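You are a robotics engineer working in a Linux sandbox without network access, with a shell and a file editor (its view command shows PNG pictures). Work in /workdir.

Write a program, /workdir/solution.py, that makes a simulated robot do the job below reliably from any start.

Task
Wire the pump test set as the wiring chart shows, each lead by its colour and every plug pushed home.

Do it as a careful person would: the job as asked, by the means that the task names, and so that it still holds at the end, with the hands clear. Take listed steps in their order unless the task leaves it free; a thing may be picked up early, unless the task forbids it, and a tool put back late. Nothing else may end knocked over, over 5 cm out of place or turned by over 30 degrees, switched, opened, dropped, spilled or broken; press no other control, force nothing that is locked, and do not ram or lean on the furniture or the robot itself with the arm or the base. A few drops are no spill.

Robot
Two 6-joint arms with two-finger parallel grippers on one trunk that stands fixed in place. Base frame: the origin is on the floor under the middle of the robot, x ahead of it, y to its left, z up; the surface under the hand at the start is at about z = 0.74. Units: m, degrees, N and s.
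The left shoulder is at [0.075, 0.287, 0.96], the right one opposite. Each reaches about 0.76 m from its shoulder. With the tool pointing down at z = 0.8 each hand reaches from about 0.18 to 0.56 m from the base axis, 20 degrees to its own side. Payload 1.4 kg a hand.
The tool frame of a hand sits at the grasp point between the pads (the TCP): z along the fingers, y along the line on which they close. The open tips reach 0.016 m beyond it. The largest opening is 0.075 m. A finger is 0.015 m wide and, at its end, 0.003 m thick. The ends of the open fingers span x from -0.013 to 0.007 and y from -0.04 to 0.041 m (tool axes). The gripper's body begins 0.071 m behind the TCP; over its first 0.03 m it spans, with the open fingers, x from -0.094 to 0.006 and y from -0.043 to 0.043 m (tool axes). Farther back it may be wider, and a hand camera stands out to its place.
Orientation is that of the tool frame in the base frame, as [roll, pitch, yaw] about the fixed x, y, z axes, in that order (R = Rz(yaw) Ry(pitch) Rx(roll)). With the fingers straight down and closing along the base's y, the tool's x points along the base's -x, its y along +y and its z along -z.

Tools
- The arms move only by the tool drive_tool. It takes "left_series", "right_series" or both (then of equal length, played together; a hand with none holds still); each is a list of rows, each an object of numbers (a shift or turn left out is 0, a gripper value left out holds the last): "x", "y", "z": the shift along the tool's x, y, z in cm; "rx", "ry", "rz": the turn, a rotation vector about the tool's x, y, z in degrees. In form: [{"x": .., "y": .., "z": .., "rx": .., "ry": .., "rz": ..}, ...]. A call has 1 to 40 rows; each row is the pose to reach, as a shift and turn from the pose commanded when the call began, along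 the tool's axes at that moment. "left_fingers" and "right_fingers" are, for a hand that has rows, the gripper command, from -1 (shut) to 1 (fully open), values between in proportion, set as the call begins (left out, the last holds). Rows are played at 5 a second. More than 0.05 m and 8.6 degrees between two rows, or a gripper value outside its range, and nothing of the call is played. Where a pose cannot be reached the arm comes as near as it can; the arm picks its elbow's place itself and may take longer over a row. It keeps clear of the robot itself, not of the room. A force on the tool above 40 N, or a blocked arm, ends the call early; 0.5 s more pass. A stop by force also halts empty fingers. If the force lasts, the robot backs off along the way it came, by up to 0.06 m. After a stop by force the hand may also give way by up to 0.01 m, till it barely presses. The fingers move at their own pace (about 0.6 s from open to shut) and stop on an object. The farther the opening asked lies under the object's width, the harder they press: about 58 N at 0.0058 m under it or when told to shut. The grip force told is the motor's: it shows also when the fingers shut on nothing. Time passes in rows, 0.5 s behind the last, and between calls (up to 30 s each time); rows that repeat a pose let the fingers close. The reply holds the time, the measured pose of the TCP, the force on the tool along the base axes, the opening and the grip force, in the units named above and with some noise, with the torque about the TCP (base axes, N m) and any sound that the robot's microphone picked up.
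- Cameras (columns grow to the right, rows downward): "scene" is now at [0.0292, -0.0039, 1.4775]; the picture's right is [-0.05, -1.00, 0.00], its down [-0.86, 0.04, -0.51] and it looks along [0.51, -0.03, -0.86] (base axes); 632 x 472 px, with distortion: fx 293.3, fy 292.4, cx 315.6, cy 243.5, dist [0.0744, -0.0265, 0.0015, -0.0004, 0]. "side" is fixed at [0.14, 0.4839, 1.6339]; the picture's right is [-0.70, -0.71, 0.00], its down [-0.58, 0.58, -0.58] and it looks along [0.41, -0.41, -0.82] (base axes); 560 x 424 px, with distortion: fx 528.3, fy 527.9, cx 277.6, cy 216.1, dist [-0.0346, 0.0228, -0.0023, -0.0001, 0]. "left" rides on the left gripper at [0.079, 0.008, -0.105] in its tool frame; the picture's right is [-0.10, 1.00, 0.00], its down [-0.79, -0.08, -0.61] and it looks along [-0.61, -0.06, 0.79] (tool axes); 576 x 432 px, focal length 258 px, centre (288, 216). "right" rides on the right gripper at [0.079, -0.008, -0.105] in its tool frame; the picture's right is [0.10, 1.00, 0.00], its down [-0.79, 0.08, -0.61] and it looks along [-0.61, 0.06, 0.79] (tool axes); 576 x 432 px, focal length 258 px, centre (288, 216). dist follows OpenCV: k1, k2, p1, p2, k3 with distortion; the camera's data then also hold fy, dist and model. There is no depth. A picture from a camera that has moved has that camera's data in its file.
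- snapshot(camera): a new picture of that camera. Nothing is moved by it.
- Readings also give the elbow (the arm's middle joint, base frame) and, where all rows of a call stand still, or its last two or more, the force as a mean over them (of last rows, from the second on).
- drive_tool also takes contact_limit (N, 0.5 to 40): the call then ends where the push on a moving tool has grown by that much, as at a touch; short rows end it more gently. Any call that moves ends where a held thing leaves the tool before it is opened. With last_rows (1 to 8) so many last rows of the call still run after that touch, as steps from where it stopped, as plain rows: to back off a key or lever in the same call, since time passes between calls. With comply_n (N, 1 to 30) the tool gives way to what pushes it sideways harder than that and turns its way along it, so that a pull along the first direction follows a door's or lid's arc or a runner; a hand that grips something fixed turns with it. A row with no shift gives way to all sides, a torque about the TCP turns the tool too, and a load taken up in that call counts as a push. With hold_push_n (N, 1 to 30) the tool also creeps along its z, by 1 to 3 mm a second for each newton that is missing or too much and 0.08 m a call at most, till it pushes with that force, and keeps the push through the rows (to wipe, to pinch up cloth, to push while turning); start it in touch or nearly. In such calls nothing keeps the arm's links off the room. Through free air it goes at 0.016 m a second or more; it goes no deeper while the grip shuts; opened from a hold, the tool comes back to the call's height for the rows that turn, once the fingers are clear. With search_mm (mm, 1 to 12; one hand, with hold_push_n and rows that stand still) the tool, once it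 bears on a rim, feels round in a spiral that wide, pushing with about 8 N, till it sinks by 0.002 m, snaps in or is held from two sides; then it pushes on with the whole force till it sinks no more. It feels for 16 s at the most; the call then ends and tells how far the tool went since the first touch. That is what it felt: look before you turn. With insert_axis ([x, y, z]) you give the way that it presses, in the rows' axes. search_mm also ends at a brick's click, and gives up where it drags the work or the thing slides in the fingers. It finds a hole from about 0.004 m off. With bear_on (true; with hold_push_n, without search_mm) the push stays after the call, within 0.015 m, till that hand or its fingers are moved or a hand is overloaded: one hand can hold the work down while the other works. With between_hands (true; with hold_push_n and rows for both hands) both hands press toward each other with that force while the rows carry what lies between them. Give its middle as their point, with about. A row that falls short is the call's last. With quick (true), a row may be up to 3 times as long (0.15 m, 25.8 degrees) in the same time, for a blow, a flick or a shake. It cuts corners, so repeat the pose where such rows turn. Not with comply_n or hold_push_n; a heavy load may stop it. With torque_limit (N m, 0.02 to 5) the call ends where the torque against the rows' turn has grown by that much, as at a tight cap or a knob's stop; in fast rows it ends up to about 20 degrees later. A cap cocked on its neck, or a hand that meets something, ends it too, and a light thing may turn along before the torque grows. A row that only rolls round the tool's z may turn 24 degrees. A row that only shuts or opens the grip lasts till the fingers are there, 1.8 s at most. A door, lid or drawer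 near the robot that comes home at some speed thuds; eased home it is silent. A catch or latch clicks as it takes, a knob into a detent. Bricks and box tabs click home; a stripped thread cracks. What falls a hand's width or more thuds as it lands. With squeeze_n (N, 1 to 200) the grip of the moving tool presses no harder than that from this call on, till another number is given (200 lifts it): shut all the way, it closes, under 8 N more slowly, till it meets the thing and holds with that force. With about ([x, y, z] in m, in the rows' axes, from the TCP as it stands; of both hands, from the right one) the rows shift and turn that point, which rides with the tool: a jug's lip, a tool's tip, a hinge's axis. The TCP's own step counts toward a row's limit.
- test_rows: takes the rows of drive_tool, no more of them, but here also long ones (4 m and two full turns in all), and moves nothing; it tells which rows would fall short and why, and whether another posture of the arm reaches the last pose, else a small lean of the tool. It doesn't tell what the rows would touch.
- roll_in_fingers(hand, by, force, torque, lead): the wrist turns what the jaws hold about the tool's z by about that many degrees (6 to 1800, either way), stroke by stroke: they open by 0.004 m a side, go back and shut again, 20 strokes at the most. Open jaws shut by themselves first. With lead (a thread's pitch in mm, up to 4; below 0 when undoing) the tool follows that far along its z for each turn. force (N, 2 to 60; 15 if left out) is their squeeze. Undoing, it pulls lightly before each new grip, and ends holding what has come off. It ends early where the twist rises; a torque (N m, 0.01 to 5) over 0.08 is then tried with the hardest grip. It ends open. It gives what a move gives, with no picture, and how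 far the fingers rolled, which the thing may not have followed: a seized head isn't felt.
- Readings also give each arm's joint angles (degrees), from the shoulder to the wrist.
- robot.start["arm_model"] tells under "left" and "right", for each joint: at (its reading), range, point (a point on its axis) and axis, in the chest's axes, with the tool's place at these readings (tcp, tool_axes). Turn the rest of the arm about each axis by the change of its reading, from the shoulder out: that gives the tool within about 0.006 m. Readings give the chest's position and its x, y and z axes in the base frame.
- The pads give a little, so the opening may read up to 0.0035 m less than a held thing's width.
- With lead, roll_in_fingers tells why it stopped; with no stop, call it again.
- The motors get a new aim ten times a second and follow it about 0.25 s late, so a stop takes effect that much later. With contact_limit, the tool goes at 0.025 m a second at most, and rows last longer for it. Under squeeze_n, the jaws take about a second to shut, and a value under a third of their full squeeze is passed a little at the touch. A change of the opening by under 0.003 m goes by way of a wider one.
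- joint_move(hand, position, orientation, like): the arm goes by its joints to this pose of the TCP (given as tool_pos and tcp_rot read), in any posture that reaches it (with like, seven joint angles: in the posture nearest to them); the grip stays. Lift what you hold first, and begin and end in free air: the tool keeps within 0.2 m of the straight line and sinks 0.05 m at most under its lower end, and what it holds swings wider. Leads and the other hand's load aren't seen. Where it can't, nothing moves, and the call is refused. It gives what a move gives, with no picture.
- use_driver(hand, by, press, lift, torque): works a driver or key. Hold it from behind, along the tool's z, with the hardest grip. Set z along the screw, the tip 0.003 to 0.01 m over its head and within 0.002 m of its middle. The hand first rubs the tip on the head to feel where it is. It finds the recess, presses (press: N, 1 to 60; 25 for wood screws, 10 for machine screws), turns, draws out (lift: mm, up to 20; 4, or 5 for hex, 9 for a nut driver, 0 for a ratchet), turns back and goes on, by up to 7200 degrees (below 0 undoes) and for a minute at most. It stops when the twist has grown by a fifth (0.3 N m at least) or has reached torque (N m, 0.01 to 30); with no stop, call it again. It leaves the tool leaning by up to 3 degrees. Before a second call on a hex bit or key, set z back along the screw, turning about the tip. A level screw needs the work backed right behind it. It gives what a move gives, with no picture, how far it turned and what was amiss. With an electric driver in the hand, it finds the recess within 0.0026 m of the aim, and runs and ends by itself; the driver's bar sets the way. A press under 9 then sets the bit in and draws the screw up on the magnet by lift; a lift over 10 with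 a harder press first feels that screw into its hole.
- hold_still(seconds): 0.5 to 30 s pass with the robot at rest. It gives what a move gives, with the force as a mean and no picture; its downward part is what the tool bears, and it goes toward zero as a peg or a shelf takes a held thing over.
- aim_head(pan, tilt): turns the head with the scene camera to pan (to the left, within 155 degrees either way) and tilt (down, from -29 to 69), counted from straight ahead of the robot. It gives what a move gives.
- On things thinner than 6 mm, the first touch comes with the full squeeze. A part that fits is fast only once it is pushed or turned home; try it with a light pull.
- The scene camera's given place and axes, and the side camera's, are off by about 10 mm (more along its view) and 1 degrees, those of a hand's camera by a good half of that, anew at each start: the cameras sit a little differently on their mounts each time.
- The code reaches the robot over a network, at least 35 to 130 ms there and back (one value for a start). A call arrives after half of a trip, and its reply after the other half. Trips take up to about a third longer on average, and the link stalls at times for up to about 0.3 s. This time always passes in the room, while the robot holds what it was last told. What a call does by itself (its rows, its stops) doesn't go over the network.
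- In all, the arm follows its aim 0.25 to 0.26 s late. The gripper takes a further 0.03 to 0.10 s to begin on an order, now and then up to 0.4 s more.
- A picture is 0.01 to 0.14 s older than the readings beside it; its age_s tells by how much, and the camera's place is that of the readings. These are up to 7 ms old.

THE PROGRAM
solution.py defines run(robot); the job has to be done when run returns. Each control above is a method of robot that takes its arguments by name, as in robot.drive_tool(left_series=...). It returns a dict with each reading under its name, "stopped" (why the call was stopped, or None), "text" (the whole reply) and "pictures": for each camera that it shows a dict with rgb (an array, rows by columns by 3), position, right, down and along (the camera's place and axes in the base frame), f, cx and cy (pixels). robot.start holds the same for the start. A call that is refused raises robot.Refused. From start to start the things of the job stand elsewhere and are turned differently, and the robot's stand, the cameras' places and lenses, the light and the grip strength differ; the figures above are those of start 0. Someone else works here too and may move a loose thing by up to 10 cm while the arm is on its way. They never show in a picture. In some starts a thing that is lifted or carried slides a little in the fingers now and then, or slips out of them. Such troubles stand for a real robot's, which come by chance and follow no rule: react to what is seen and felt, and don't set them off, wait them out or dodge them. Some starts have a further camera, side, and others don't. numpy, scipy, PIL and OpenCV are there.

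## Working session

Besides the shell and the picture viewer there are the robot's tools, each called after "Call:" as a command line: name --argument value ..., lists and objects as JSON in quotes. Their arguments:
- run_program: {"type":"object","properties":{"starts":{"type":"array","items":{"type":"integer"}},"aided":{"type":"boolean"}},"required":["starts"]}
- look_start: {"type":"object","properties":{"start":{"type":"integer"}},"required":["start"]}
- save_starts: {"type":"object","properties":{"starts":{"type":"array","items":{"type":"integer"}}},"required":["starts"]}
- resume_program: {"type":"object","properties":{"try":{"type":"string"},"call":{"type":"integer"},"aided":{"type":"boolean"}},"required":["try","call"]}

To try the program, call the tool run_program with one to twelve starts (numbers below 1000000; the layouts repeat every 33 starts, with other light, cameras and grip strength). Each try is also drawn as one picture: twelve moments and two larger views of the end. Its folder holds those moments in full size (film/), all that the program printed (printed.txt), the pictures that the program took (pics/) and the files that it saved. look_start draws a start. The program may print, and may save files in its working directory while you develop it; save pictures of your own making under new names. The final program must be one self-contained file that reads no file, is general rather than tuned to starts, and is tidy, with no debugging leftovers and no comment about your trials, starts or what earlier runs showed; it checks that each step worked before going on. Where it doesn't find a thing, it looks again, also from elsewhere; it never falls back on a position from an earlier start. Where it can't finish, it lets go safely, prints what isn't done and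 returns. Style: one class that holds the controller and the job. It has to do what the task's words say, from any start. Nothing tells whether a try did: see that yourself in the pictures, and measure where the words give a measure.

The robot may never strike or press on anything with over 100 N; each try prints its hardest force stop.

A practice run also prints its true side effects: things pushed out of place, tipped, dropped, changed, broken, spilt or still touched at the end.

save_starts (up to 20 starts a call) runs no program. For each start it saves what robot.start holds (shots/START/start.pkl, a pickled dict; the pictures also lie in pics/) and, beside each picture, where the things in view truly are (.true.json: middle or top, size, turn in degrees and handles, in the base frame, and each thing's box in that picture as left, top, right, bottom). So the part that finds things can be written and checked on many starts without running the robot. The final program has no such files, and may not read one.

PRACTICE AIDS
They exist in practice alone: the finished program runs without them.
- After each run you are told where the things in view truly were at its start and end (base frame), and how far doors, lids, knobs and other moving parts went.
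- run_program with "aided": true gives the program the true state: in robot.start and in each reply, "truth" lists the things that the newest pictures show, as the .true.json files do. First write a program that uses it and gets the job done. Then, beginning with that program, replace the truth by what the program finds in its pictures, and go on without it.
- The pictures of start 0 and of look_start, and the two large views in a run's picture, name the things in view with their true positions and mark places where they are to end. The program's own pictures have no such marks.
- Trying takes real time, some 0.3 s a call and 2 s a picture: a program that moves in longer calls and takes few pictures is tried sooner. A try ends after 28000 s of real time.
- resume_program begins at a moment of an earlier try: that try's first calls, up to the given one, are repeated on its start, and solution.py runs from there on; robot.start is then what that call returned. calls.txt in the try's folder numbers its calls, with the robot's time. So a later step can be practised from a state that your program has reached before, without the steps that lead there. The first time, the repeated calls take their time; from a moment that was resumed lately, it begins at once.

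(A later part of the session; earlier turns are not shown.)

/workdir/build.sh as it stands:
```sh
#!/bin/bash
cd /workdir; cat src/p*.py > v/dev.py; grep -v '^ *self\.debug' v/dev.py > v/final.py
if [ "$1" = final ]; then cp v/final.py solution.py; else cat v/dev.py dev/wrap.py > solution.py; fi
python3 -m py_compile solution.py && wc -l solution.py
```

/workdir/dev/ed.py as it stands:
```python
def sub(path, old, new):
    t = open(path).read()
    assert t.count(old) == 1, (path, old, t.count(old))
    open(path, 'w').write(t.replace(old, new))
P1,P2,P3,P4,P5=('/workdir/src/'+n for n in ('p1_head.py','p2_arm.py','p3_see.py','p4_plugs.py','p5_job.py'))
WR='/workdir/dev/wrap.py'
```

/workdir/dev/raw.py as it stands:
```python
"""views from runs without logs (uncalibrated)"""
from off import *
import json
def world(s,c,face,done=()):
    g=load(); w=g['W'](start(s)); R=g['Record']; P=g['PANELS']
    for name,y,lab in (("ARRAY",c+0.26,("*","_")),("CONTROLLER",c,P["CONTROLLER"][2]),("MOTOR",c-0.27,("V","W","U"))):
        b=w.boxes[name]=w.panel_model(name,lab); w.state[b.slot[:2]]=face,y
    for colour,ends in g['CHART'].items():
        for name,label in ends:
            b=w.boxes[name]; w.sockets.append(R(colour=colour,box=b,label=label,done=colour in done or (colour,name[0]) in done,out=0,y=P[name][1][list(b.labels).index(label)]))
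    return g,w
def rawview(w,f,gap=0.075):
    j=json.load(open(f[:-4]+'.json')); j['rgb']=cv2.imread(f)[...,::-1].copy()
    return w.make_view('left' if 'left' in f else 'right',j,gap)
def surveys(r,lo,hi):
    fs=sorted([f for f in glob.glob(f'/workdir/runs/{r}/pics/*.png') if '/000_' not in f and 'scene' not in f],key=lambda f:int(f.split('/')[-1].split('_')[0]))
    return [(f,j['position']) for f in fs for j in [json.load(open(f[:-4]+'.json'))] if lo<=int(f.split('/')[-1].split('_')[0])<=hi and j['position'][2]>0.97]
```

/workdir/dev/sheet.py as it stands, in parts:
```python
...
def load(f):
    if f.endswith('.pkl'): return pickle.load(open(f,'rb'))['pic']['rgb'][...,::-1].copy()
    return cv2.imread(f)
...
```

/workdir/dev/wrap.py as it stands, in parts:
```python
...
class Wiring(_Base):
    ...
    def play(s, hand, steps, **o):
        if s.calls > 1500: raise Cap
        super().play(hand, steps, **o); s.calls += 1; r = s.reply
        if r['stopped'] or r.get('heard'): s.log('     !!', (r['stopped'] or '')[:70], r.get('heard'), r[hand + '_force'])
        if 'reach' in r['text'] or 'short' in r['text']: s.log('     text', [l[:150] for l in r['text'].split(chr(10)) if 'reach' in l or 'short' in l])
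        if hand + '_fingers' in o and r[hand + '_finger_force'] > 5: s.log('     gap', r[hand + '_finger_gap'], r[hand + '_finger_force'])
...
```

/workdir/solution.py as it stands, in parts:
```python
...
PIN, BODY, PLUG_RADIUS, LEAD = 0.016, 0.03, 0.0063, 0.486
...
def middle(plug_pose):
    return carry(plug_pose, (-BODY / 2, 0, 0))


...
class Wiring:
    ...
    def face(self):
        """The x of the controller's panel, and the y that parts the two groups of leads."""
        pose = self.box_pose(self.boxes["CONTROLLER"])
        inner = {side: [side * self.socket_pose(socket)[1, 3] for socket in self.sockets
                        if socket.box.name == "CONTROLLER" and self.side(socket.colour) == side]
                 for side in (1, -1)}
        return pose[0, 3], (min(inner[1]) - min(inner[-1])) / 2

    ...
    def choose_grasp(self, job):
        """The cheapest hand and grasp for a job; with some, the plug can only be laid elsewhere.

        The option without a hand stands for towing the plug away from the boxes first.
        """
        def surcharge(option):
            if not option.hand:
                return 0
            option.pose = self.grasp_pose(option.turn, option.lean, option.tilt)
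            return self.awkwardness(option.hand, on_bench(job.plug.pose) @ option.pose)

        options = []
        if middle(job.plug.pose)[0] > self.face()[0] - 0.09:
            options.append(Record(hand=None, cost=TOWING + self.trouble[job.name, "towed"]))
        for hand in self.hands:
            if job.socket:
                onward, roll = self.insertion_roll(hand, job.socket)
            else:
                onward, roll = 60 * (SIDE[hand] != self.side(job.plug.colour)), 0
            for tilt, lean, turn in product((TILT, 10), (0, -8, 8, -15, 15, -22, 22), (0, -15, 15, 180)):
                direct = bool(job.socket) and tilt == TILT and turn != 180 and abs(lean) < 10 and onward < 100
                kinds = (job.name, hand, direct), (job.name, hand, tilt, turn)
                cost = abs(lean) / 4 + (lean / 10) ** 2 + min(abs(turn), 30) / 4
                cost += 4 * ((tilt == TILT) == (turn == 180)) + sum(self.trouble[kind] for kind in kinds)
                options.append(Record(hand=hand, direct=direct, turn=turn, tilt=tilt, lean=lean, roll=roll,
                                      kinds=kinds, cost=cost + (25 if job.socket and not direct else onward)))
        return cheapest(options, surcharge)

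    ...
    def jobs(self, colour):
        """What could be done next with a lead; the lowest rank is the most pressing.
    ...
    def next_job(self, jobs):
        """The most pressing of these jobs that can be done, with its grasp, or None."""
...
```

View /tmp/a.png

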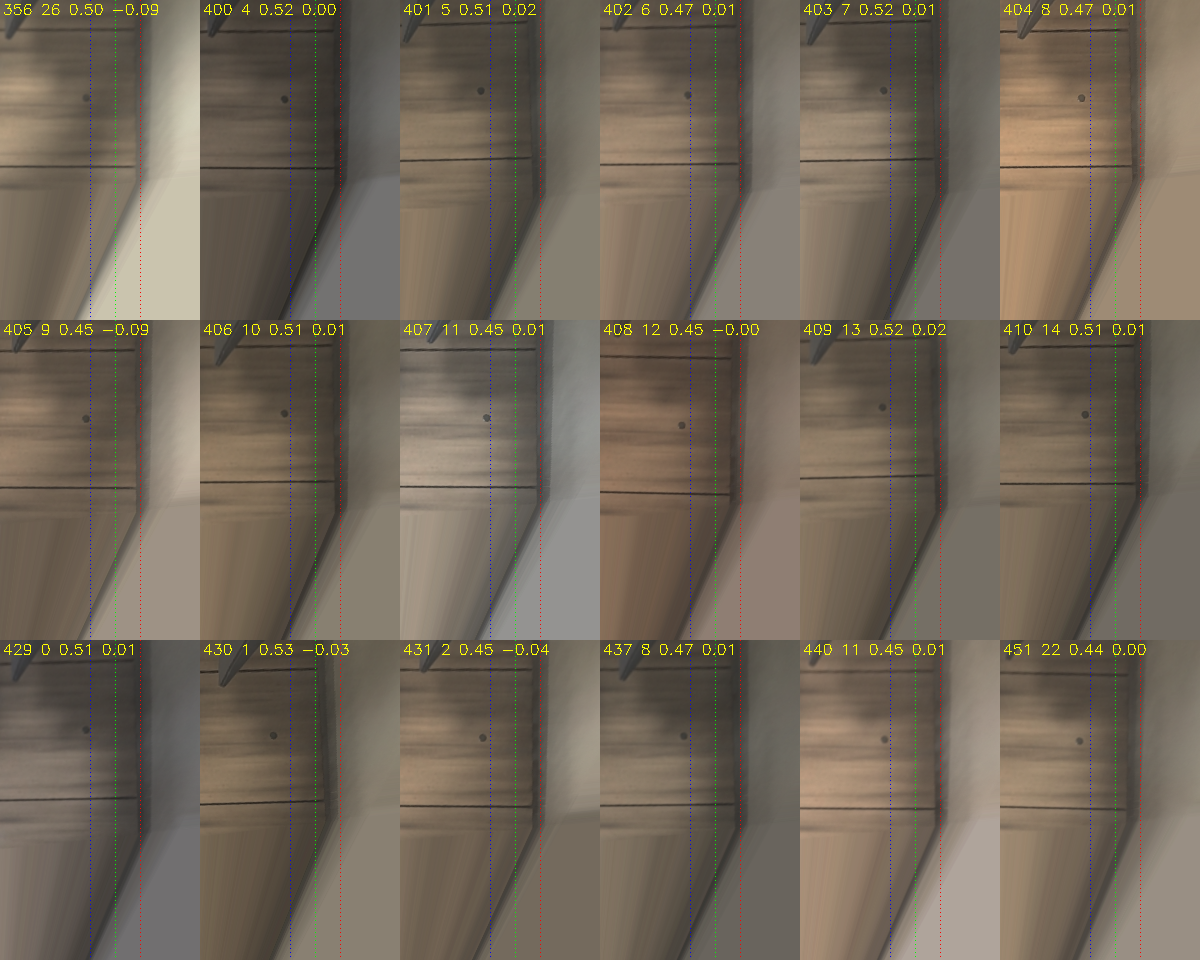

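```bash
cd /workdir/dev; python3 - <<'E'
from ed import *
sub(P5, '''        options = []
        if middle(job.plug.pose)[0] > self.face()[0] - 0.09:
''', '''        options, (ahead, aside) = [], middle(job.plug.pose)[:2] - self.face()
        if ahead > -0.09 and abs(aside) < LEAD - 0.05:
''')
E
cd ..; ./build.sh final; awk 'length>110' solution.py | wc -l; grep -c debug solution.py; diff solution.py old/solution_048.py
cd dev; cat > w5.py <<'E'
from raw import *
from collections import Counter
g,w=world(2038,0.01,0.46,done=('brown','black','red'))
R,frame=g['Record'],g['frame']
for outer in ((0.385,-0.635,0.746,-50),(0.44,-0.38,0.746,-10),(0.445,-0.30,0.746,-5)):
    w.plugs=[R(colour='yellow',clear=1.5,pose=frame((0.36,-0.22,0.746),75)),R(colour='yellow',clear=1.5,pose=frame(outer[:3],outer[3]))]
    for j in w.jobs('yellow'):
        gr=w.choose_grasp(j); print(outer,j.name,round(j.rank),gr and (gr.hand,round(gr.cost)))
    print(' ->',w.next_job(list(w.jobs('yellow'))).name)
E
python3 w5.py
```

```text
1663 solution.py
0
0
1156,1157c1156,1157
<         options, (ahead, aside) = [], middle(job.plug.pose)[:2] - self.face()
<         if ahead > -0.09 and abs(aside) < LEAD - 0.05:
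---
>         options = []
>         if middle(job.plug.pose)[0] > self.face()[0] - 0.09:
(0.385, -0.635, 0.746, -50) ('yellow', 0) 55 ('right', 0)
(0.385, -0.635, 0.746, -50) ('yellow', 1) 10 None
 -> ('yellow', 0)
(0.44, -0.38, 0.746, -10) ('yellow', 0) 10 ('right', 0)
(0.44, -0.38, 0.746, -10) ('yellow', 1) 55 ('right', 0)
 -> ('yellow', 0)
(0.445, -0.3, 0.746, -5) ('yellow', 0) 10 ('right', 0)
(0.445, -0.3, 0.746, -5) ('yellow', 1) 55 (None, 60)
 -> ('yellow', 0)
```

Call:
run_program --starts '[2071,2026,2027,2028,2029,2030,2032,2033,2034,2035,2036,2037]'

```text
start 2071: the program ran to its end; ended at 901 s after 670 calls; force stops 0; side effects: none; picture: runs/049_start2071/film.png
truly, at the start (base frame, m): blue patch lead middle [0.238, -0.068, 0.743]; blue plug middle [0.239, 0.16, 0.746], turned 0.0 degrees; blue plug middle [0.236, -0.295, 0.746], turned 0.0 degrees; red patch lead middle [0.314, 0.128, 0.743]; red plug middle [0.341, 0.355, 0.746], turned -7.0 degrees; red plug middle [0.288, -0.098, 0.746], turned -7.0 degrees; yellow patch lead middle [0.411, -0.121, 0.744]; yellow plug middle [0.389, 0.102, 0.747], turned 11.0 degrees; yellow plug middle [0.404, -0.348, 0.746], turned -3.0 degrees; black patch lead middle [0.364, 0.05, 0.743]; black plug middle [0.373, 0.278, 0.746], turned -2.0 degrees; black plug middle [0.355, -0.178, 0.746], turned -2.0 degrees; brown patch lead middle [0.417, 0.05, 0.743]; brown plug middle [0.43, 0.278, 0.746], turned -3.0 degrees; brown plug middle [0.397, -0.177, 0.746], turned -6.0 degrees
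truly, at the end (base frame, m): blue patch lead middle [0.333, -0.124, 0.764]; blue plug middle [0.448, -0.04, 0.785], turned -89.0 degrees; blue plug middle [0.448, -0.218, 0.785], turned 90.0 degrees; red patch lead middle [0.335, 0.189, 0.765]; red plug middle [0.448, 0.291, 0.785], turned -87.0 degrees; red plug middle [0.448, 0.1, 0.785], turned 91.0 degrees; yellow patch lead middle [0.344, -0.171, 0.765]; yellow plug middle [0.448, -0.08, 0.785], turned -90.0 degrees; yellow plug middle [0.448, -0.26, 0.785], turned -89.0 degrees; black patch lead middle [0.335, 0.149, 0.764]; black plug middle [0.448, 0.249, 0.785], turned -90.0 degrees; black plug middle [0.448, 0.06, 0.785], turned 91.0 degrees; brown patch lead middle [0.357, -0.152, 0.769]; brown plug middle [0.448, 0.0, 0.785], turned -89.0 degrees; brown plug middle [0.448, -0.302, 0.785], turned -91.0 degrees; torn diaphragm middle [0.29, 0.59, 0.749], turned -20.0 degrees
Setback: the fingers did not close on the yellow plug alone.
All five leads are plugged in as the chart shows.

start 2026: the program ran to its end; ended at 764 s after 584 calls; force stops 0; side effects: none; picture: runs/049_start2026/film.png
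truly, at the start (base frame, m): blue patch lead middle [0.307, -0.078, 0.743]; blue plug middle [0.317, 0.149, 0.746], turned -1.0 degrees; blue plug middle [0.296, -0.306, 0.746], turned -3.0 degrees; red patch lead middle [0.333, 0.007, 0.743]; red plug middle [0.324, 0.234, 0.746], turned 7.0 degrees; red plug middle [0.339, -0.221, 0.746], turned 2.0 degrees; yellow patch lead middle [0.394, -0.041, 0.743]; yellow plug middle [0.382, 0.187, 0.746], turned 3.0 degrees; yellow plug middle [0.407, -0.269, 0.746], turned 3.0 degrees; black patch lead middle [0.442, 0.116, 0.743]; black plug middle [0.484, 0.34, 0.746], turned -11.0 degrees; black plug middle [0.4, -0.108, 0.746], turned -10.0 degrees; brown patch lead middle [0.466, -0.017, 0.743]; brown plug middle [0.474, 0.211, 0.746], turned -3.0 degrees; brown plug middle [0.46, -0.245, 0.746], turned -2.0 degrees
truly, at the end (base frame, m): blue patch lead middle [0.384, -0.135, 0.766]; blue plug middle [0.498, -0.04, 0.785], turned -90.0 degrees; blue plug middle [0.498, -0.218, 0.785], turned 89.0 degrees; red patch lead middle [0.385, 0.19, 0.765]; red plug middle [0.498, 0.291, 0.785], turned -87.0 degrees; red plug middle [0.498, 0.1, 0.785], turned 90.0 degrees; yellow patch lead middle [0.384, -0.175, 0.763]; yellow plug middle [0.498, -0.08, 0.785], turned -88.0 degrees; yellow plug middle [0.498, -0.26, 0.785], turned 92.0 degrees; black patch lead middle [0.385, 0.149, 0.764]; black plug middle [0.498, 0.249, 0.785], turned -90.0 degrees; black plug middle [0.498, 0.06, 0.785], turned 91.0 degrees; brown patch lead middle [0.409, -0.153, 0.769]; brown plug middle [0.498, 0.0, 0.785], turned -88.0 degrees; brown plug middle [0.498, -0.302, 0.785], turned 89.0 degrees; torn diaphragm middle [0.34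, 0.59, 0.749], turned -20.0 degrees
All five leads are plugged in as the chart shows.

start 2027: the program ran to its end; ended at 840 s after 636 calls; force stops 0; side effects: none; picture: runs/049_start2027/film.png
truly, at the start (base frame, m): blue patch lead middle [0.312, -0.104, 0.743]; blue plug middle [0.314, 0.123, 0.746], turned 0.0 degrees; blue plug middle [0.314, -0.331, 0.746], turned 2.0 degrees; red patch lead middle [0.327, 0.038, 0.744]; red plug middle [0.322, 0.266, 0.746], turned -180.0 degrees; red plug middle [0.35, -0.188, 0.746], turned 8.0 degrees; yellow patch lead middle [0.369, -0.052, 0.743]; yellow plug middle [0.371, 0.176, 0.746], turned 0.0 degrees; yellow plug middle [0.367, -0.28, 0.746], turned 0.0 degrees; black patch lead middle [0.452, 0.065, 0.743]; black plug middle [0.44, 0.293, 0.746], turned 3.0 degrees; black plug middle [0.465, -0.163, 0.746], turned 3.0 degrees; brown patch lead middle [0.429, -0.059, 0.743]; brown plug middle [0.435, 0.169, 0.746], turned -2.0 degrees; brown plug middle [0.422, -0.287, 0.746], turned -2.0 degrees
truly, at the end (base frame, m): blue patch lead middle [0.383, -0.133, 0.767]; blue plug middle [0.498, -0.04, 0.785], turned -90.0 degrees; blue plug middle [0.498, -0.218, 0.785], turned -89.0 degrees; red patch lead middle [0.385, 0.189, 0.765]; red plug middle [0.498, 0.291, 0.785], turned -87.0 degrees; red plug middle [0.498, 0.1, 0.785], turned 90.0 degrees; yellow patch lead middle [0.384, -0.175, 0.764]; yellow plug middle [0.498, -0.08, 0.785], turned -90.0 degrees; yellow plug middle [0.498, -0.26, 0.785], turned 91.0 degrees; black patch lead middle [0.385, 0.149, 0.764]; black plug middle [0.498, 0.249, 0.785], turned -91.0 degrees; black plug middle [0.498, 0.06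, 0.785], turned 90.0 degrees; brown patch lead middle [0.409, -0.153, 0.77]; brown plug middle [0.498, 0.0, 0.785], turned -89.0 degrees; brown plug middle [0.498, -0.302, 0.785], turned 91.0 degrees; torn diaphragm middle [0.34, 0.59, 0.749], turned -20.0 degrees
All five leads are plugged in as the chart shows.

start 2028: the program ran to its end; ended at 826 s after 631 calls; force stops 0; side effects: none; picture: runs/049_start2028/film.png
truly, at the start (base frame, m): blue patch lead middle [0.303, -0.146, 0.743]; blue plug middle [0.291, 0.082, 0.746], turned 3.0 degrees; blue plug middle [0.316, -0.373, 0.746], turned 3.0 degrees; red patch lead middle [0.324, 0.099, 0.743]; red plug middle [0.306, 0.326, 0.746], turned 5.0 degrees; red plug middle [0.342, -0.129, 0.746], turned 5.0 degrees; yellow patch lead middle [0.366, 0.01, 0.743]; yellow plug middle [0.365, 0.238, 0.746], turned 0.0 degrees; yellow plug middle [0.368, -0.218, 0.746], turned 0.0 degrees; black patch lead middle [0.388, 0.097, 0.743]; black plug middle [0.375, 0.324, 0.746], turned 3.0 degrees; black plug middle [0.4, -0.131, 0.746], turned 3.0 degrees; brown patch lead middle [0.467, 0.045, 0.743]; brown plug middle [0.467, 0.273, 0.746], turned 0.0 degrees; brown plug middle [0.467, -0.183, 0.746], turned 0.0 degrees
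truly, at the end (base frame, m): blue patch lead middle [0.383, -0.135, 0.765]; blue plug middle [0.498, -0.04, 0.785], turned -88.0 degrees; blue plug middle [0.498, -0.218, 0.785], turned 90.0 degrees; red patch lead middle [0.385, 0.19, 0.765]; red plug middle [0.498, 0.291, 0.785], turned -89.0 degrees; red plug middle [0.498, 0.1, 0.785], turned 90.0 degrees; yellow patch lead middle [0.384, -0.175, 0.764]; yellow plug middle [0.498, -0.08, 0.785], turned -90.0 degrees; yellow plug middle [0.498, -0.26, 0.785], turned 92.0 degrees; black patch lead middle [0.385, 0.149, 0.763]; black plug middle [0.498, 0.249, 0.785], turned -88.0 degrees; black plug middle [0.498, 0.06, 0.785], turned 92.0 degrees; brown patch lead middle [0.41, -0.153, 0.768]; brown plug middle [0.498, 0.0, 0.785], turned -90.0 degrees; brown plug middle [0.498, -0.302, 0.785], turned 92.0 degrees; torn diaphragm middle [0.34, 0.59, 0.749], turned -20.0 degrees
All five leads are plugged in as the chart shows.

start 2029: the program ran to its end; ended at 1008 s after 769 calls; force stops 0; side effects: none; picture: runs/049_start2029/film.png
truly, at the start (base frame, m): blue patch lead middle [0.311, -0.093, 0.743]; blue plug middle [0.296, 0.134, 0.746], turned 4.0 degrees; blue plug middle [0.326, -0.321, 0.746], turned 4.0 degrees; red patch lead middle [0.322, 0.073, 0.743]; red plug middle [0.315, 0.301, 0.746], turned 2.0 degrees; red plug middle [0.329, -0.155, 0.746], turned 2.0 degrees; yellow patch lead middle [0.433, -0.081, 0.743]; yellow plug middle [0.491, 0.139, 0.746], turned -14.0 degrees; yellow plug middle [0.377, -0.302, 0.746], turned -14.0 degrees; black patch lead middle [0.433, 0.105, 0.743]; black plug middle [0.462, 0.331, 0.746], turned -7.0 degrees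; black plug middle [0.403, -0.121, 0.746], turned -8.0 degrees; brown patch lead middle [0.443, -0.04, 0.744]; brown plug middle [0.441, 0.187, 0.747], turned 1.0 degrees; brown plug middle [0.441, -0.268, 0.746], turned -5.0 degrees
truly, at the end (base frame, m): blue patch lead middle [0.383, -0.135, 0.766]; blue plug middle [0.498, -0.04, 0.785], turned -89.0 degrees; blue plug middle [0.497, -0.218, 0.785], turned 89.0 degrees; red patch lead middle [0.385, 0.189, 0.765]; red plug middle [0.498, 0.291, 0.785], turned -88.0 degrees; red plug middle [0.498, 0.1, 0.785], turned 92.0 degrees; yellow patch lead middle [0.384, -0.176, 0.764]; yellow plug middle [0.498, -0.08, 0.785], turned -90.0 degrees; yellow plug middle [0.498, -0.26, 0.785], turned 90.0 degrees; black patch lead middle [0.385, 0.149, 0.764]; black plug middle [0.498, 0.249, 0.785], turned -91.0 degrees; black plug middle [0.498, 0.06, 0.785], turned 92.0 degrees; brown patch lead middle [0.408, -0.153, 0.77]; brown plug middle [0.498, 0.0, 0.785], turned -89.0 degrees; brown plug middle [0.498, -0.302, 0.785], turned -90.0 degrees; torn diaphragm middle [0.34, 0.59, 0.749], turned -20.0 degrees
All five leads are plugged in as the chart shows.

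start 2030: the program ran to its end; ended at 847 s after 623 calls; force stops 0; side effects: none; picture: runs/049_start2030/film.png
truly, at the start (base frame, m): blue patch lead middle [0.278, -0.142, 0.743]; blue plug middle [0.272, 0.086, 0.746], turned 2.0 degrees; blue plug middle [0.285, -0.369, 0.746], turned 2.0 degrees; red patch lead middle [0.299, 0.073, 0.743]; red plug middle [0.309, 0.301, 0.746], turned -3.0 degrees; red plug middle [0.288, -0.154, 0.746], turned -3.0 degrees; yellow patch lead middle [0.336, -0.109, 0.743]; yellow plug middle [0.331, 0.119, 0.746], turned 1.0 degrees; yellow plug middle [0.341, -0.337, 0.746], turned 1.0 degrees; black patch lead middle [0.35, -0.028, 0.743]; black plug middle [0.346, 0.2, 0.746], turned 1.0 degrees; black plug middle [0.354, -0.256, 0.746], turned 1.0 degrees; brown patch lead middle [0.403, -0.143, 0.743]; brown plug middle [0.397, 0.085, 0.746], turned 2.0 degrees; brown plug middle [0.41, -0.371, 0.746], turned 2.0 degrees
truly, at the end (base frame, m): blue patch lead middle [0.333, -0.184, 0.765]; blue plug middle [0.448, -0.09, 0.785], turned -88.0 degrees; blue plug middle [0.448, -0.268, 0.785], turned 89.0 degrees; red patch lead middle [0.335, 0.14, 0.765]; red plug middle [0.448, 0.241, 0.785], turned -91.0 degrees; red plug middle [0.448, 0.05, 0.785], turned 92.0 degrees; yellow patch lead middle [0.334, -0.226, 0.764]; yellow plug middle [0.448, -0.13, 0.785], turned -90.0 degrees; yellow plug middle [0.448, -0.31, 0.785], turned 92.0 degrees; black patch lead middle [0.335, 0.099, 0.764]; black plug middle [0.448, 0.199, 0.785], turned -90.0 degrees; black plug middle [0.448, 0.01, 0.785], turned 91.0 degrees; brown patch lead middle [0.359, -0.203, 0.769]; brown plug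 middle [0.448, -0.05, 0.785], turned -90.0 degrees; brown plug middle [0.448, -0.352, 0.785], turned 89.0 degrees; torn diaphragm middle [0.29, 0.54, 0.749], turned -20.0 degrees
Setback: the fingers did not come down beside the red plug.
All five leads are plugged in as the chart shows.

start 2032: the program ran to its end; ended at 967 s after 731 calls; force stops 0; side effects: none; picture: runs/049_start2032/film.png
truly, at the start (base frame, m): blue patch lead middle [0.302, -0.011, 0.743]; blue plug middle [0.309, 0.217, 0.746], turned -2.0 degrees; blue plug middle [0.295, -0.239, 0.746], turned -2.0 degrees; red patch lead middle [0.349, 0.027, 0.743]; red plug middle [0.361, 0.254, 0.746], turned -3.0 degrees; red plug middle [0.337, -0.201, 0.746], turned -3.0 degrees; yellow patch lead middle [0.36, -0.136, 0.743]; yellow plug middle [0.384, 0.09, 0.746], turned -6.0 degrees; yellow plug middle [0.336, -0.363, 0.746], turned -6.0 degrees; black patch lead middle [0.461, 0.109, 0.743]; black plug middle [0.448, 0.337, 0.746], turned 4.0 degrees; black plug middle [0.477, -0.118, 0.747], turned 6.0 degrees; brown patch lead middle [0.472, -0.06, 0.743]; brown plug middle [0.447, 0.165, 0.747], turned 11.0 degrees; brown plug middle [0.483, -0.288, 0.746], turned 3.0 degrees
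truly, at the end (base frame, m): blue patch lead middle [0.383, -0.184, 0.765]; blue plug middle [0.498, -0.09, 0.785], turned -91.0 degrees; blue plug middle [0.498, -0.268, 0.785], turned 91.0 degrees; red patch lead middle [0.385, 0.139, 0.766]; red plug middle [0.498, 0.241, 0.785], turned -91.0 degrees; red plug middle [0.498, 0.05, 0.785], turned 91.0 degrees; yellow patch lead middle [0.384, -0.225, 0.764]; yellow plug middle [0.498, -0.13, 0.785], turned -90.0 degrees; yellow plug middle [0.498, -0.31, 0.785], turned 89.0 degrees; black patch lead middle [0.385, 0.099, 0.764]; black plug middle [0.498, 0.199, 0.785], turned -90.0 degrees; black plug middle [0.498, 0.01, 0.785], turned 92.0 degrees; brown patch lead middle [0.409, -0.203, 0.77]; brown plug middle [0.498, -0.05, 0.785], turned -89.0 degrees; brown plug middle [0.498, -0.352, 0.785], turned 90.0 degrees; torn diaphragm middle [0.34, 0.54, 0.749], turned -20.0 degrees
All five leads are plugged in as the chart shows.

start 2033: the program ran to its end; ended at 906 s after 692 calls; force stops 0; side effects: none; picture: runs/049_start2033/film.png
truly, at the start (base frame, m): blue patch lead middle [0.3, -0.062, 0.743]; blue plug middle [0.297, 0.166, 0.746], turned 1.0 degrees; blue plug middle [0.303, -0.29, 0.746], turned 1.0 degrees; red patch lead middle [0.327, 0.074, 0.743]; red plug middle [0.313, 0.302, 0.746], turned 3.0 degrees; red plug middle [0.34, -0.153, 0.746], turned 3.0 degrees; yellow patch lead middle [0.378, -0.016, 0.743]; yellow plug middle [0.375, 0.212, 0.746], turned 1.0 degrees; yellow plug middle [0.381, -0.244, 0.746], turned 1.0 degrees; black patch lead middle [0.435, 0.048, 0.745]; black plug middle [0.424, 0.274, 0.746], turned 177.0 degrees; black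 plug middle [0.489, -0.173, 0.747], turned 17.0 degrees; brown patch lead middle [0.443, 0.001, 0.743]; brown plug middle [0.459, 0.229, 0.746], turned -4.0 degrees; brown plug middle [0.427, -0.226, 0.746], turned -4.0 degrees
truly, at the end (base frame, m): blue patch lead middle [0.383, -0.135, 0.765]; blue plug middle [0.498, -0.04, 0.785], turned -90.0 degrees; blue plug middle [0.498, -0.218, 0.785], turned 92.0 degrees; red patch lead middle [0.385, 0.19, 0.764]; red plug middle [0.498, 0.291, 0.785], turned -87.0 degrees; red plug middle [0.498, 0.1, 0.785], turned 92.0 degrees; yellow patch lead middle [0.384, -0.176, 0.764]; yellow plug middle [0.498, -0.08, 0.785], turned -90.0 degrees; yellow plug middle [0.498, -0.26, 0.785], turned 89.0 degrees; black patch lead middle [0.385, 0.148, 0.764]; black plug middle [0.498, 0.249, 0.785], turned -88.0 degrees; black plug middle [0.498, 0.06, 0.785], turned 90.0 degrees; brown patch lead middle [0.409, -0.153, 0.77]; brown plug middle [0.498, 0.0, 0.785], turned -89.0 degrees; brown plug middle [0.498, -0.302, 0.785], turned 91.0 degrees; torn diaphragm middle [0.34, 0.59, 0.749], turned -20.0 degrees
Setback: the fingers did not come down beside the brown plug.
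All five leads are plugged in as the chart shows.

start 2034: the program ran to its end; ended at 937 s after 680 calls; force stops 0; side effects: none; picture: runs/049_start2034/film.png
truly, at the start (base frame, m): blue patch lead middle [0.316, -0.052, 0.744]; blue plug middle [0.312, 0.176, 0.747], turned -2.0 degrees; blue plug middle [0.322, -0.28, 0.746], turned 1.0 degrees; red patch lead middle [0.318, 0.073, 0.744]; red plug middle [0.317, 0.3, 0.746], turned 1.0 degrees; red plug middle [0.322, -0.155, 0.747], turned 0.0 degrees; yellow patch lead middle [0.392, -0.044, 0.743]; yellow plug middle [0.38, 0.184, 0.746], turned 3.0 degrees; yellow plug middle [0.405, -0.271, 0.746], turned 5.0 degrees; black patch lead middle [0.419, 0.034, 0.743]; black plug middle [0.424, 0.262, 0.746], turned -3.0 degrees; black plug middle [0.426, -0.194, 0.746], turned 3.0 degrees; brown patch lead middle [0.452, -0.092, 0.743]; brown plug middle [0.439, 0.136, 0.746], turned 3.0 degrees; brown plug middle [0.466, -0.319, 0.746], turned 3.0 degrees
truly, at the end (base frame, m): blue patch lead middle [0.385, -0.137, 0.762]; blue plug middle [0.498, -0.04, 0.785], turned -90.0 degrees; blue plug middle [0.498, -0.218, 0.785], turned 91.0 degrees; red patch lead middle [0.385, 0.19, 0.765]; red plug middle [0.498, 0.291, 0.785], turned -91.0 degrees; red plug middle [0.498, 0.1, 0.785], turned 90.0 degrees; yellow patch lead middle [0.383, -0.176, 0.767]; yellow plug middle [0.498, -0.08, 0.785], turned -88.0 degrees; yellow plug middle [0.498, -0.26, 0.785], turned 92.0 degrees; black patch lead middle [0.385, 0.149, 0.764]; black plug middle [0.498, 0.249, 0.785], turned -91.0 degrees; black plug middle [0.498, 0.06, 0.785], turned 91.0 degrees; brown patch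 lead middle [0.408, -0.153, 0.773]; brown plug middle [0.498, 0.0, 0.785], turned -90.0 degrees; brown plug middle [0.498, -0.302, 0.785], turned 90.0 degrees; torn diaphragm middle [0.34, 0.59, 0.749], turned -20.0 degrees
Setback: the left hand met something (stopped in row 1 (left hand): the held thing left the tool; the commanded pose is now the measured one).
All five leads are plugged in as the chart shows.

start 2035: the program ran to its end; ended at 1591 s after 1228 calls; force stops 1, the hardest at 40 N; side effects: none; picture: runs/049_start2035/film.png
truly, at the start (base frame, m): blue patch lead middle [0.253, 0.009, 0.743]; blue plug middle [0.258, 0.237, 0.746], turned -1.0 degrees; blue plug middle [0.249, -0.219, 0.746], turned -1.0 degrees; red patch lead middle [0.276, 0.107, 0.743]; red plug middle [0.272, 0.335, 0.746], turned 1.0 degrees; red plug middle [0.279, -0.121, 0.746], turned 1.0 degrees; yellow patch lead middle [0.341, -0.086, 0.743]; yellow plug middle [0.322, 0.141, 0.746], turned 5.0 degrees; yellow plug middle [0.361, -0.313, 0.746], turned 5.0 degrees; black patch lead middle [0.409, 0.116, 0.743]; black plug middle [0.386, 0.343, 0.746], turned 6.0 degrees; black plug middle [0.432, -0.111, 0.746], turned 6.0 degrees; brown patch lead middle [0.394, -0.029, 0.743]; brown plug middle [0.386, 0.199, 0.746], turned 2.0 degrees; brown plug middle [0.401, -0.257, 0.746], turned 2.0 degrees; wiring chart middle [0.68, -0.012, 0.873], turned -87.0 degrees
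truly, at the end (base frame, m): blue patch lead middle [0.333, -0.134, 0.765]; blue plug middle [0.448, -0.04, 0.785], turned -89.0 degrees; blue plug middle [0.448, -0.218, 0.785], turned 92.0 degrees; red patch lead middle [0.335, 0.19, 0.764]; red plug middle [0.448, 0.291, 0.785], turned -89.0 degrees; red plug middle [0.448, 0.1, 0.785], turned 92.0 degrees; yellow patch lead middle [0.334, -0.176, 0.764]; yellow plug middle [0.448, -0.08, 0.785], turned -90.0 degrees; yellow plug middle [0.448, -0.26, 0.785], turned 90.0 degrees; black patch lead middle [0.335, 0.148, 0.765]; black plug middle [0.448, 0.249, 0.785], turned -90.0 degrees; black plug middle [0.448, 0.06, 0.785], turned 91.0 degrees; brown patch lead middle [0.359, -0.153, 0.77]; brown plug middle [0.448, 0.0, 0.785], turned -88.0 degrees; brown plug middle [0.448, -0.302, 0.785], turned 90.0 degrees; torn diaphragm middle [0.29, 0.59, 0.749], turned -20.0 degrees
Setback: the black plug did not go into its socket.
Setback: the black plug did not go into its socket.
Setback: the black plug did not go into its socket.
Setback: the fingers did not come down beside the black plug.
Setback: the black plug did not go into its socket.
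Setback: the black plug did not go into its socket.
All five leads are plugged in as the chart shows.

start 2036: the program ran to its end; ended at 778 s after 593 calls; force stops 0; side effects: none; picture: runs/049_start2036/film.png
truly, at the start (base frame, m): blue patch lead middle [0.307, -0.188, 0.743]; blue plug middle [0.303, 0.04, 0.746], turned 1.0 degrees; blue plug middle [0.31, -0.416, 0.746], turned 1.0 degrees; red patch lead middle [0.317, 0.001, 0.743]; red plug middle [0.305, 0.228, 0.746], turned 3.0 degrees; red plug middle [0.329, -0.227, 0.746], turned 3.0 degrees; yellow patch lead middle [0.357, -0.105, 0.743]; yellow plug middle [0.361, 0.123, 0.746], turned -1.0 degrees; yellow plug middle [0.353, -0.333, 0.746], turned -1.0 degrees; black patch lead middle [0.423, 0.015, 0.743]; black plug middle [0.443, 0.242, 0.746], turned -5.0 degrees; black plug middle [0.402, -0.212, 0.746], turned -5.0 degrees; brown patch lead middle [0.459, -0.188, 0.743]; brown plug middle [0.463, 0.04, 0.746], turned -1.0 degrees; brown plug middle [0.454, -0.416, 0.746], turned -1.0 degrees
truly, at the end (base frame, m): blue patch lead middle [0.383, -0.234, 0.765]; blue plug middle [0.498, -0.14, 0.785], turned -89.0 degrees; blue plug middle [0.498, -0.318, 0.785], turned 90.0 degrees; red patch lead middle [0.385, 0.09, 0.765]; red plug middle [0.498, 0.191, 0.785], turned -90.0 degrees; red plug middle [0.498, 0.0, 0.785], turned 90.0 degrees; yellow patch lead middle [0.384, -0.275, 0.764]; yellow plug middle [0.498, -0.18, 0.785], turned -89.0 degrees; yellow plug middle [0.498, -0.36, 0.785], turned 90.0 degrees; black patch lead middle [0.385, 0.049, 0.763]; black plug middle [0.498, 0.149, 0.785], turned -88.0 degrees; black plug middle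 [0.498, -0.04, 0.785], turned 92.0 degrees; brown patch lead middle [0.409, -0.253, 0.77]; brown plug middle [0.498, -0.1, 0.785], turned -89.0 degrees; brown plug middle [0.498, -0.402, 0.785], turned 89.0 degrees; torn diaphragm middle [0.34, 0.49, 0.749], turned -20.0 degrees
All five leads are plugged in as the chart shows.

start 2037: the program ran to its end; ended at 883 s after 649 calls; force stops 0; side effects: none; picture: runs/049_start2037/film.png
truly, at the start (base frame, m): blue patch lead middle [0.309, -0.127, 0.743]; blue plug middle [0.299, 0.101, 0.746], turned 2.0 degrees; blue plug middle [0.319, -0.355, 0.746], turned 2.0 degrees; red patch lead middle [0.326, -0.014, 0.743]; red plug middle [0.32, 0.214, 0.746], turned 1.0 degrees; red plug middle [0.332, -0.242, 0.746], turned 1.0 degrees; yellow patch lead middle [0.366, -0.154, 0.743]; yellow plug middle [0.369, 0.074, 0.746], turned -1.0 degrees; yellow plug middle [0.362, -0.382, 0.746], turned -1.0 degrees; black patch lead middle [0.425, -0.031, 0.743]; black plug middle [0.382, 0.193, 0.746], turned 11.0 degrees; black plug middle [0.468, -0.255, 0.746], turned 11.0 degrees; brown patch lead middle [0.44, -0.135, 0.744]; brown plug middle [0.436, 0.092, 0.746], turned 1.0 degrees; brown plug middle [0.446, -0.362, 0.746], turned 1.0 degrees
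truly, at the end (base frame, m): blue patch lead middle [0.383, -0.234, 0.765]; blue plug middle [0.498, -0.14, 0.785], turned -91.0 degrees; blue plug middle [0.498, -0.318, 0.785], turned 93.0 degrees; red patch lead middle [0.385, 0.089, 0.764]; red plug middle [0.498, 0.191, 0.785], turned -87.0 degrees; red plug middle [0.498, 0.0, 0.785], turned 92.0 degrees; yellow patch lead middle [0.384, -0.275, 0.764]; yellow plug middle [0.498, -0.18, 0.785], turned -89.0 degrees; yellow plug middle [0.498, -0.36, 0.785], turned 92.0 degrees; black patch lead middle [0.385, 0.049, 0.763]; black plug middle [0.498, 0.149, 0.785], turned -88.0 degrees; black plug middle [0.498, -0.04, 0.785], turned 92.0 degrees; brown patch lead middle [0.409, -0.253, 0.77]; brown plug middle [0.498, -0.1, 0.785], turned -90.0 degrees; brown plug middle [0.498, -0.402, 0.785], turned 89.0 degrees; torn diaphragm middle [0.34, 0.49, 0.749], turned -20.0 degrees
All five leads are plugged in as the chart shows.
```

```bash
cd /workdir; cp solution.py old/solution_049.py; cp -r src old/src_049; cd runs/049_start2035; python3 - <<'E'
import json,glob,cv2,numpy as np
fs=sorted([f for f in glob.glob('pics/*.json') if '/000_' not in f],key=lambda f:int(f.split('/')[-1].split('_')[0]))
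snaps=[c for c in (l.split() for l in open('calls.txt')) if c[3]=='snapshot']
ims=[];k=0
for f,s in zip(fs,snaps):
    j=json.load(open(f)); t=float(s[1])
    p=np.array(j['position']);a=np.array(j['along']);d=np.array(j['down'])
    tcp=p+0.131*a-0.002*d; yaw=round(np.degrees(np.arctan2(a[1],a[0]))); tilt=round(52+np.degrees(np.arcsin(a[2])))
    if 'left' in f and abs(yaw)<12 and tilt>25 and t>100:
        k=0 if tcp[2]>0.84 else k+1
        print(s[0],t,f[5:8],np.round(tcp,3),yaw,tilt,end=' | ' if k else ' <<< ')
        if k in(1,2,4):
            im=cv2.imread(f[:-5]+'.png'); im=np.clip((im/255)**.6*280,0,255).astype(np.uint8)[130:330,200:380]; im=cv2.resize(im,None,fx=1.4,fy=1.4,interpolation=cv2.INTER_CUBIC)
            cv2.putText(im,f[5:-10]+f' t{t:.0f} k{k}',(5,15),0,0.5,(0,255,0),1); ims.append(im)
print(len(ims))
while len(ims)%6: ims.append(ims[0]*0)
cv2.imwrite('/tmp/a.png',np.vstack([np.hstack(ims[i:i+6]) for i in range(0,len(ims),6)]))
E
```

```text
252 331.8 288 [0.38  0.057 0.878] -3 38 <<< 256 335.5 292 [0.404 0.055 0.798] -3 37 | 303 389.6 342 [0.39  0.247 0.881] -3 38 <<< 308 393.6 347 [0.413 0.248 0.798] -3 40 | 317 406.8 357 [0.411 0.251 0.799] -4 37 | 324 418.5 365 [0.407 0.249 0.802] -4 39 | 334 432.7 375 [0.405 0.248 0.802] -4 36 | 343 445.9 385 [0.406 0.247 0.801] -5 35 | 355 461.5 397 [0.406 0.248 0.801] -5 36 | 363 473.9 406 [0.406 0.25  0.802] -5 36 | 426 552.2 472 [0.385 0.25  0.876] -3 38 <<< 430 555.4 476 [0.412 0.246 0.8  ] -3 32 | 440 569.4 486 [0.41  0.247 0.797] -4 36 | 450 583.1 497 [0.405 0.247 0.799] -3 35 | 461 602.6 508 [0.404 0.245 0.8  ] -3 36 | 469 615.0 517 [0.399 0.246 0.802] -3 36 | 477 627.9 525 [0.403 0.246 0.802] -3 32 | 486 641.3 535 [0.402 0.245 0.802] -3 39 | 540 706.2 590 [0.383 0.248 0.881] -3 37 <<< 544 709.5 594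 [0.407 0.25  0.798] -4 38 | 552 721.8 603 [0.409 0.25  0.8  ] -3 37 | 561 735.1 612 [0.406 0.247 0.801] -4 36 | 569 747.5 620 [0.409 0.25  0.799] -3 36 | 580 762.2 632 [0.407 0.249 0.801] -4 36 | 590 776.4 642 [0.405 0.249 0.8  ] -4 36 | 598 788.6 650 [0.407 0.249 0.801] -4 36 | 760 981.3 817 [0.39  0.25  0.881] -3 38 <<< 764 984.7 821 [0.413 0.248 0.8  ] -5 38 | 776 1000.3 833 [0.416 0.249 0.802] -6 38 | 782 1010.9 839 [0.417 0.247 0.801] -5 40 | 790 1023.2 847 [0.414 0.248 0.801] -6 41 | 798 1035.8 856 [0.414 0.248 0.801] -6 36 | 807 1048.8 865 [0.415 0.247 0.801] -7 36 | 815 1061.1 873 [0.415 0.249 0.8  ] -7 36 | 933 1203.5 994 [0.387 0.248 0.881] -3 38 <<< 938 1207.6 999 [0.409 0.248 0.799] -3 39 | 946 1220.2 100 [0.408 0.25  0.799] -4 36 | 954 1232.6 101 [0.41  0.249 0.801] -3 39 | 963 1245.7 102 [0.407 0.249 0.8  ] -4 39 | 973 1260.1 103 [0.407 0.248 0.802] -3 38 | 982 1273.3 104 [0.408 0.248 0.8  ] -4 36 | 995 1294.3 105 [0.409 0.249 0.801] -3 39 | 1054 1369.0 111 [0.381 0.095 0.875] -3 38 <<< 1058 1372.2 112 [0.405 0.096 0.798] -3 37 | 1091 1414.8 115 [0.385 0.29  0.877] -3 37 <<< 1096 1418.8 116 [0.409 0.29  0.793] -4 38 | 1204 1550.4 126 [0.386 0.251 0.874] -3 38 <<< 1208 1553.7 127 [0.413 0.246 0.796] -2 36 | 19
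```

View /tmp/a.png

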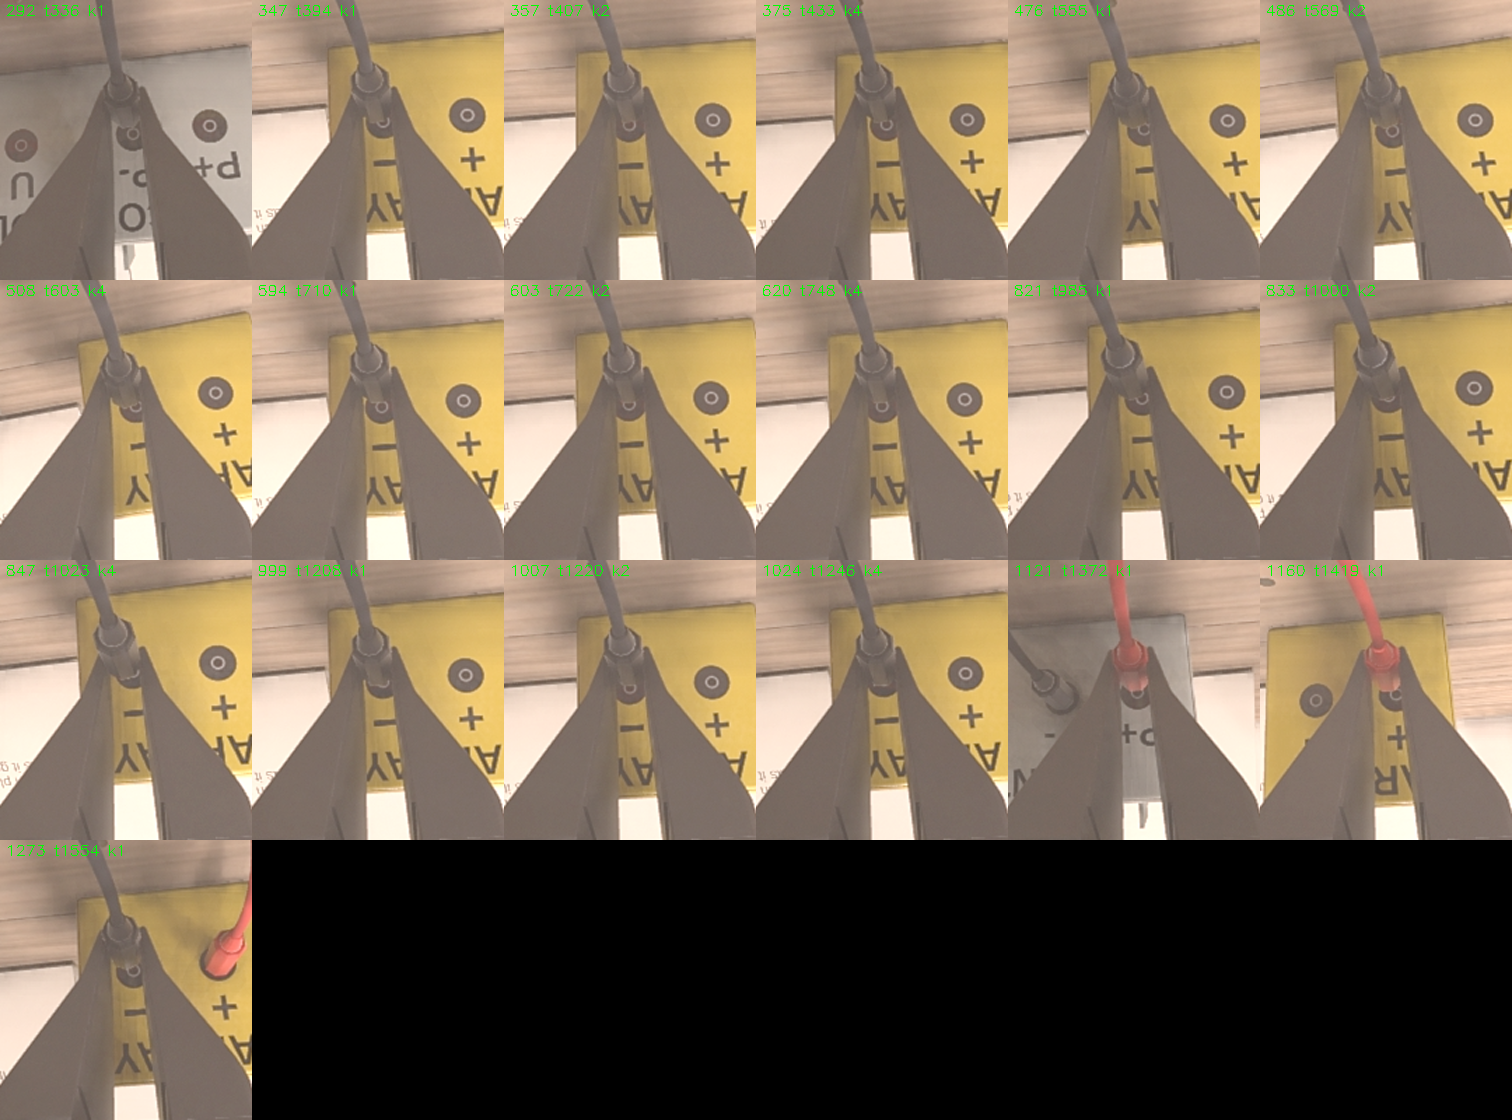

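```bash
cd /workdir; ./build.sh; sed -i 's/s.calls > 1500/s.calls > 500/' solution.py
```

```text
1766 solution.py
```

Call:
run_program --starts '[2035,2024]' --aided true

```text
start 2035: the program ran to its end; ended at 631 s after 502 calls; force stops 1, the hardest at 40 N; side effects: ts black lead a is still touched; picture: runs/050_start2035/film.png
truly, at the start (base frame, m): blue patch lead middle [0.253, 0.009, 0.743]; blue plug middle [0.258, 0.237, 0.746], turned -1.0 degrees; blue plug middle [0.249, -0.219, 0.746], turned -1.0 degrees; red patch lead middle [0.276, 0.107, 0.743]; red plug middle [0.272, 0.335, 0.746], turned 1.0 degrees; red plug middle [0.279, -0.121, 0.746], turned 1.0 degrees; yellow patch lead middle [0.341, -0.086, 0.743]; yellow plug middle [0.322, 0.141, 0.746], turned 5.0 degrees; yellow plug middle [0.361, -0.313, 0.746], turned 5.0 degrees; black patch lead middle [0.409, 0.116, 0.743]; black plug middle [0.386, 0.343, 0.746], turned 6.0 degrees; black plug middle [0.432, -0.111, 0.746], turned 6.0 degrees; brown patch lead middle [0.394, -0.029, 0.743]; brown plug middle [0.386, 0.199, 0.746], turned 2.0 degrees; brown plug middle [0.401, -0.257, 0.746], turned 2.0 degrees; wiring chart middle [0.68, -0.012, 0.873], turned -87.0 degrees
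truly, at the end (base frame, m): blue patch lead middle [0.289, -0.224, 0.743]; blue plug middle [0.263, 0.002, 0.746], turned 8.0 degrees; blue plug middle [0.268, -0.448, 0.746], turned -19.0 degrees; red patch lead middle [0.263, 0.264, 0.743]; red plug middle [0.265, 0.491, 0.746], turned 2.0 degrees; red plug middle [0.273, 0.039, 0.746], turned 10.0 degrees; yellow patch lead middle [0.334, -0.175, 0.764]; yellow plug middle [0.448, -0.08, 0.785], turned -90.0 degrees; yellow plug middle [0.448, -0.26, 0.785], turned 93.0 degrees; black patch lead middle [0.325, 0.148, 0.765]; black plug middle [0.426, 0.25, 0.788], turned -95.0 degrees; black plug middle [0.448, 0.06, 0.785], turned 91.0 degrees; brown patch lead middle [0.394, -0.205, 0.743]; brown plug middle [0.38, 0.023, 0.746], turned 2.0 degrees; brown plug middle [0.41, -0.432, 0.746], turned 2.0 degrees; scrap tray middle [0.425, 0.51, 0.752], turned -90.0 degrees
CAP
calls 501 done 3 cpu 59

start 2024: the program ran to its end; ended at 644 s after 502 calls; force stops 1, the hardest at 40 N; side effects: none; picture: runs/050_start2024/film.png
truly, at the start (base frame, m): blue patch lead middle [0.252, -0.052, 0.743]; blue plug middle [0.243, 0.176, 0.746], turned 2.0 degrees; blue plug middle [0.26, -0.28, 0.746], turned 2.0 degrees; red patch lead middle [0.265, 0.099, 0.743]; red plug middle [0.244, 0.326, 0.746], turned 5.0 degrees; red plug middle [0.286, -0.128, 0.746], turned 5.0 degrees; yellow patch lead middle [0.342, -0.058, 0.743]; yellow plug middle [0.336, 0.17, 0.746], turned 2.0 degrees; yellow plug middle [0.349, -0.286, 0.746], turned 2.0 degrees; black patch lead middle [0.378, 0.11, 0.743]; black plug middle [0.358, 0.336, 0.746], turned 7.0 degrees; black plug middle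 [0.391, -0.117, 0.746], turned 5.0 degrees; brown patch lead middle [0.406, 0.032, 0.743]; brown plug middle [0.384, 0.259, 0.746], turned 5.0 degrees; brown plug middle [0.426, -0.196, 0.746], turned 4.0 degrees
truly, at the end (base frame, m): blue patch lead middle [0.25, -0.207, 0.743]; blue plug middle [0.239, 0.02, 0.746], turned 2.0 degrees; blue plug middle [0.262, -0.435, 0.746], turned 1.0 degrees; red patch lead middle [0.299, 0.219, 0.754]; red plug middle [0.259, 0.431, 0.746], turned -4.0 degrees; red plug middle [0.448, 0.1, 0.785], turned 92.0 degrees; yellow patch lead middle [0.334, -0.175, 0.764]; yellow plug middle [0.448, -0.08, 0.785], turned -91.0 degrees; yellow plug middle [0.448, -0.26, 0.785], turned 89.0 degrees; black patch lead middle [0.335, 0.149, 0.763]; black plug middle [0.448, 0.249, 0.785], turned -88.0 degrees; black plug middle [0.448, 0.06, 0.785], turned 92.0 degrees; brown patch lead middle [0.359, -0.153, 0.77]; brown plug middle [0.448, 0.0, 0.785], turned -88.0 degrees; brown plug middle [0.448, -0.302, 0.785], turned 92.0 degrees; torn diaphragm middle [0.29, 0.59, 0.749], turned -20.0 degrees
CAP
calls 501 done 7 cpu 51
```

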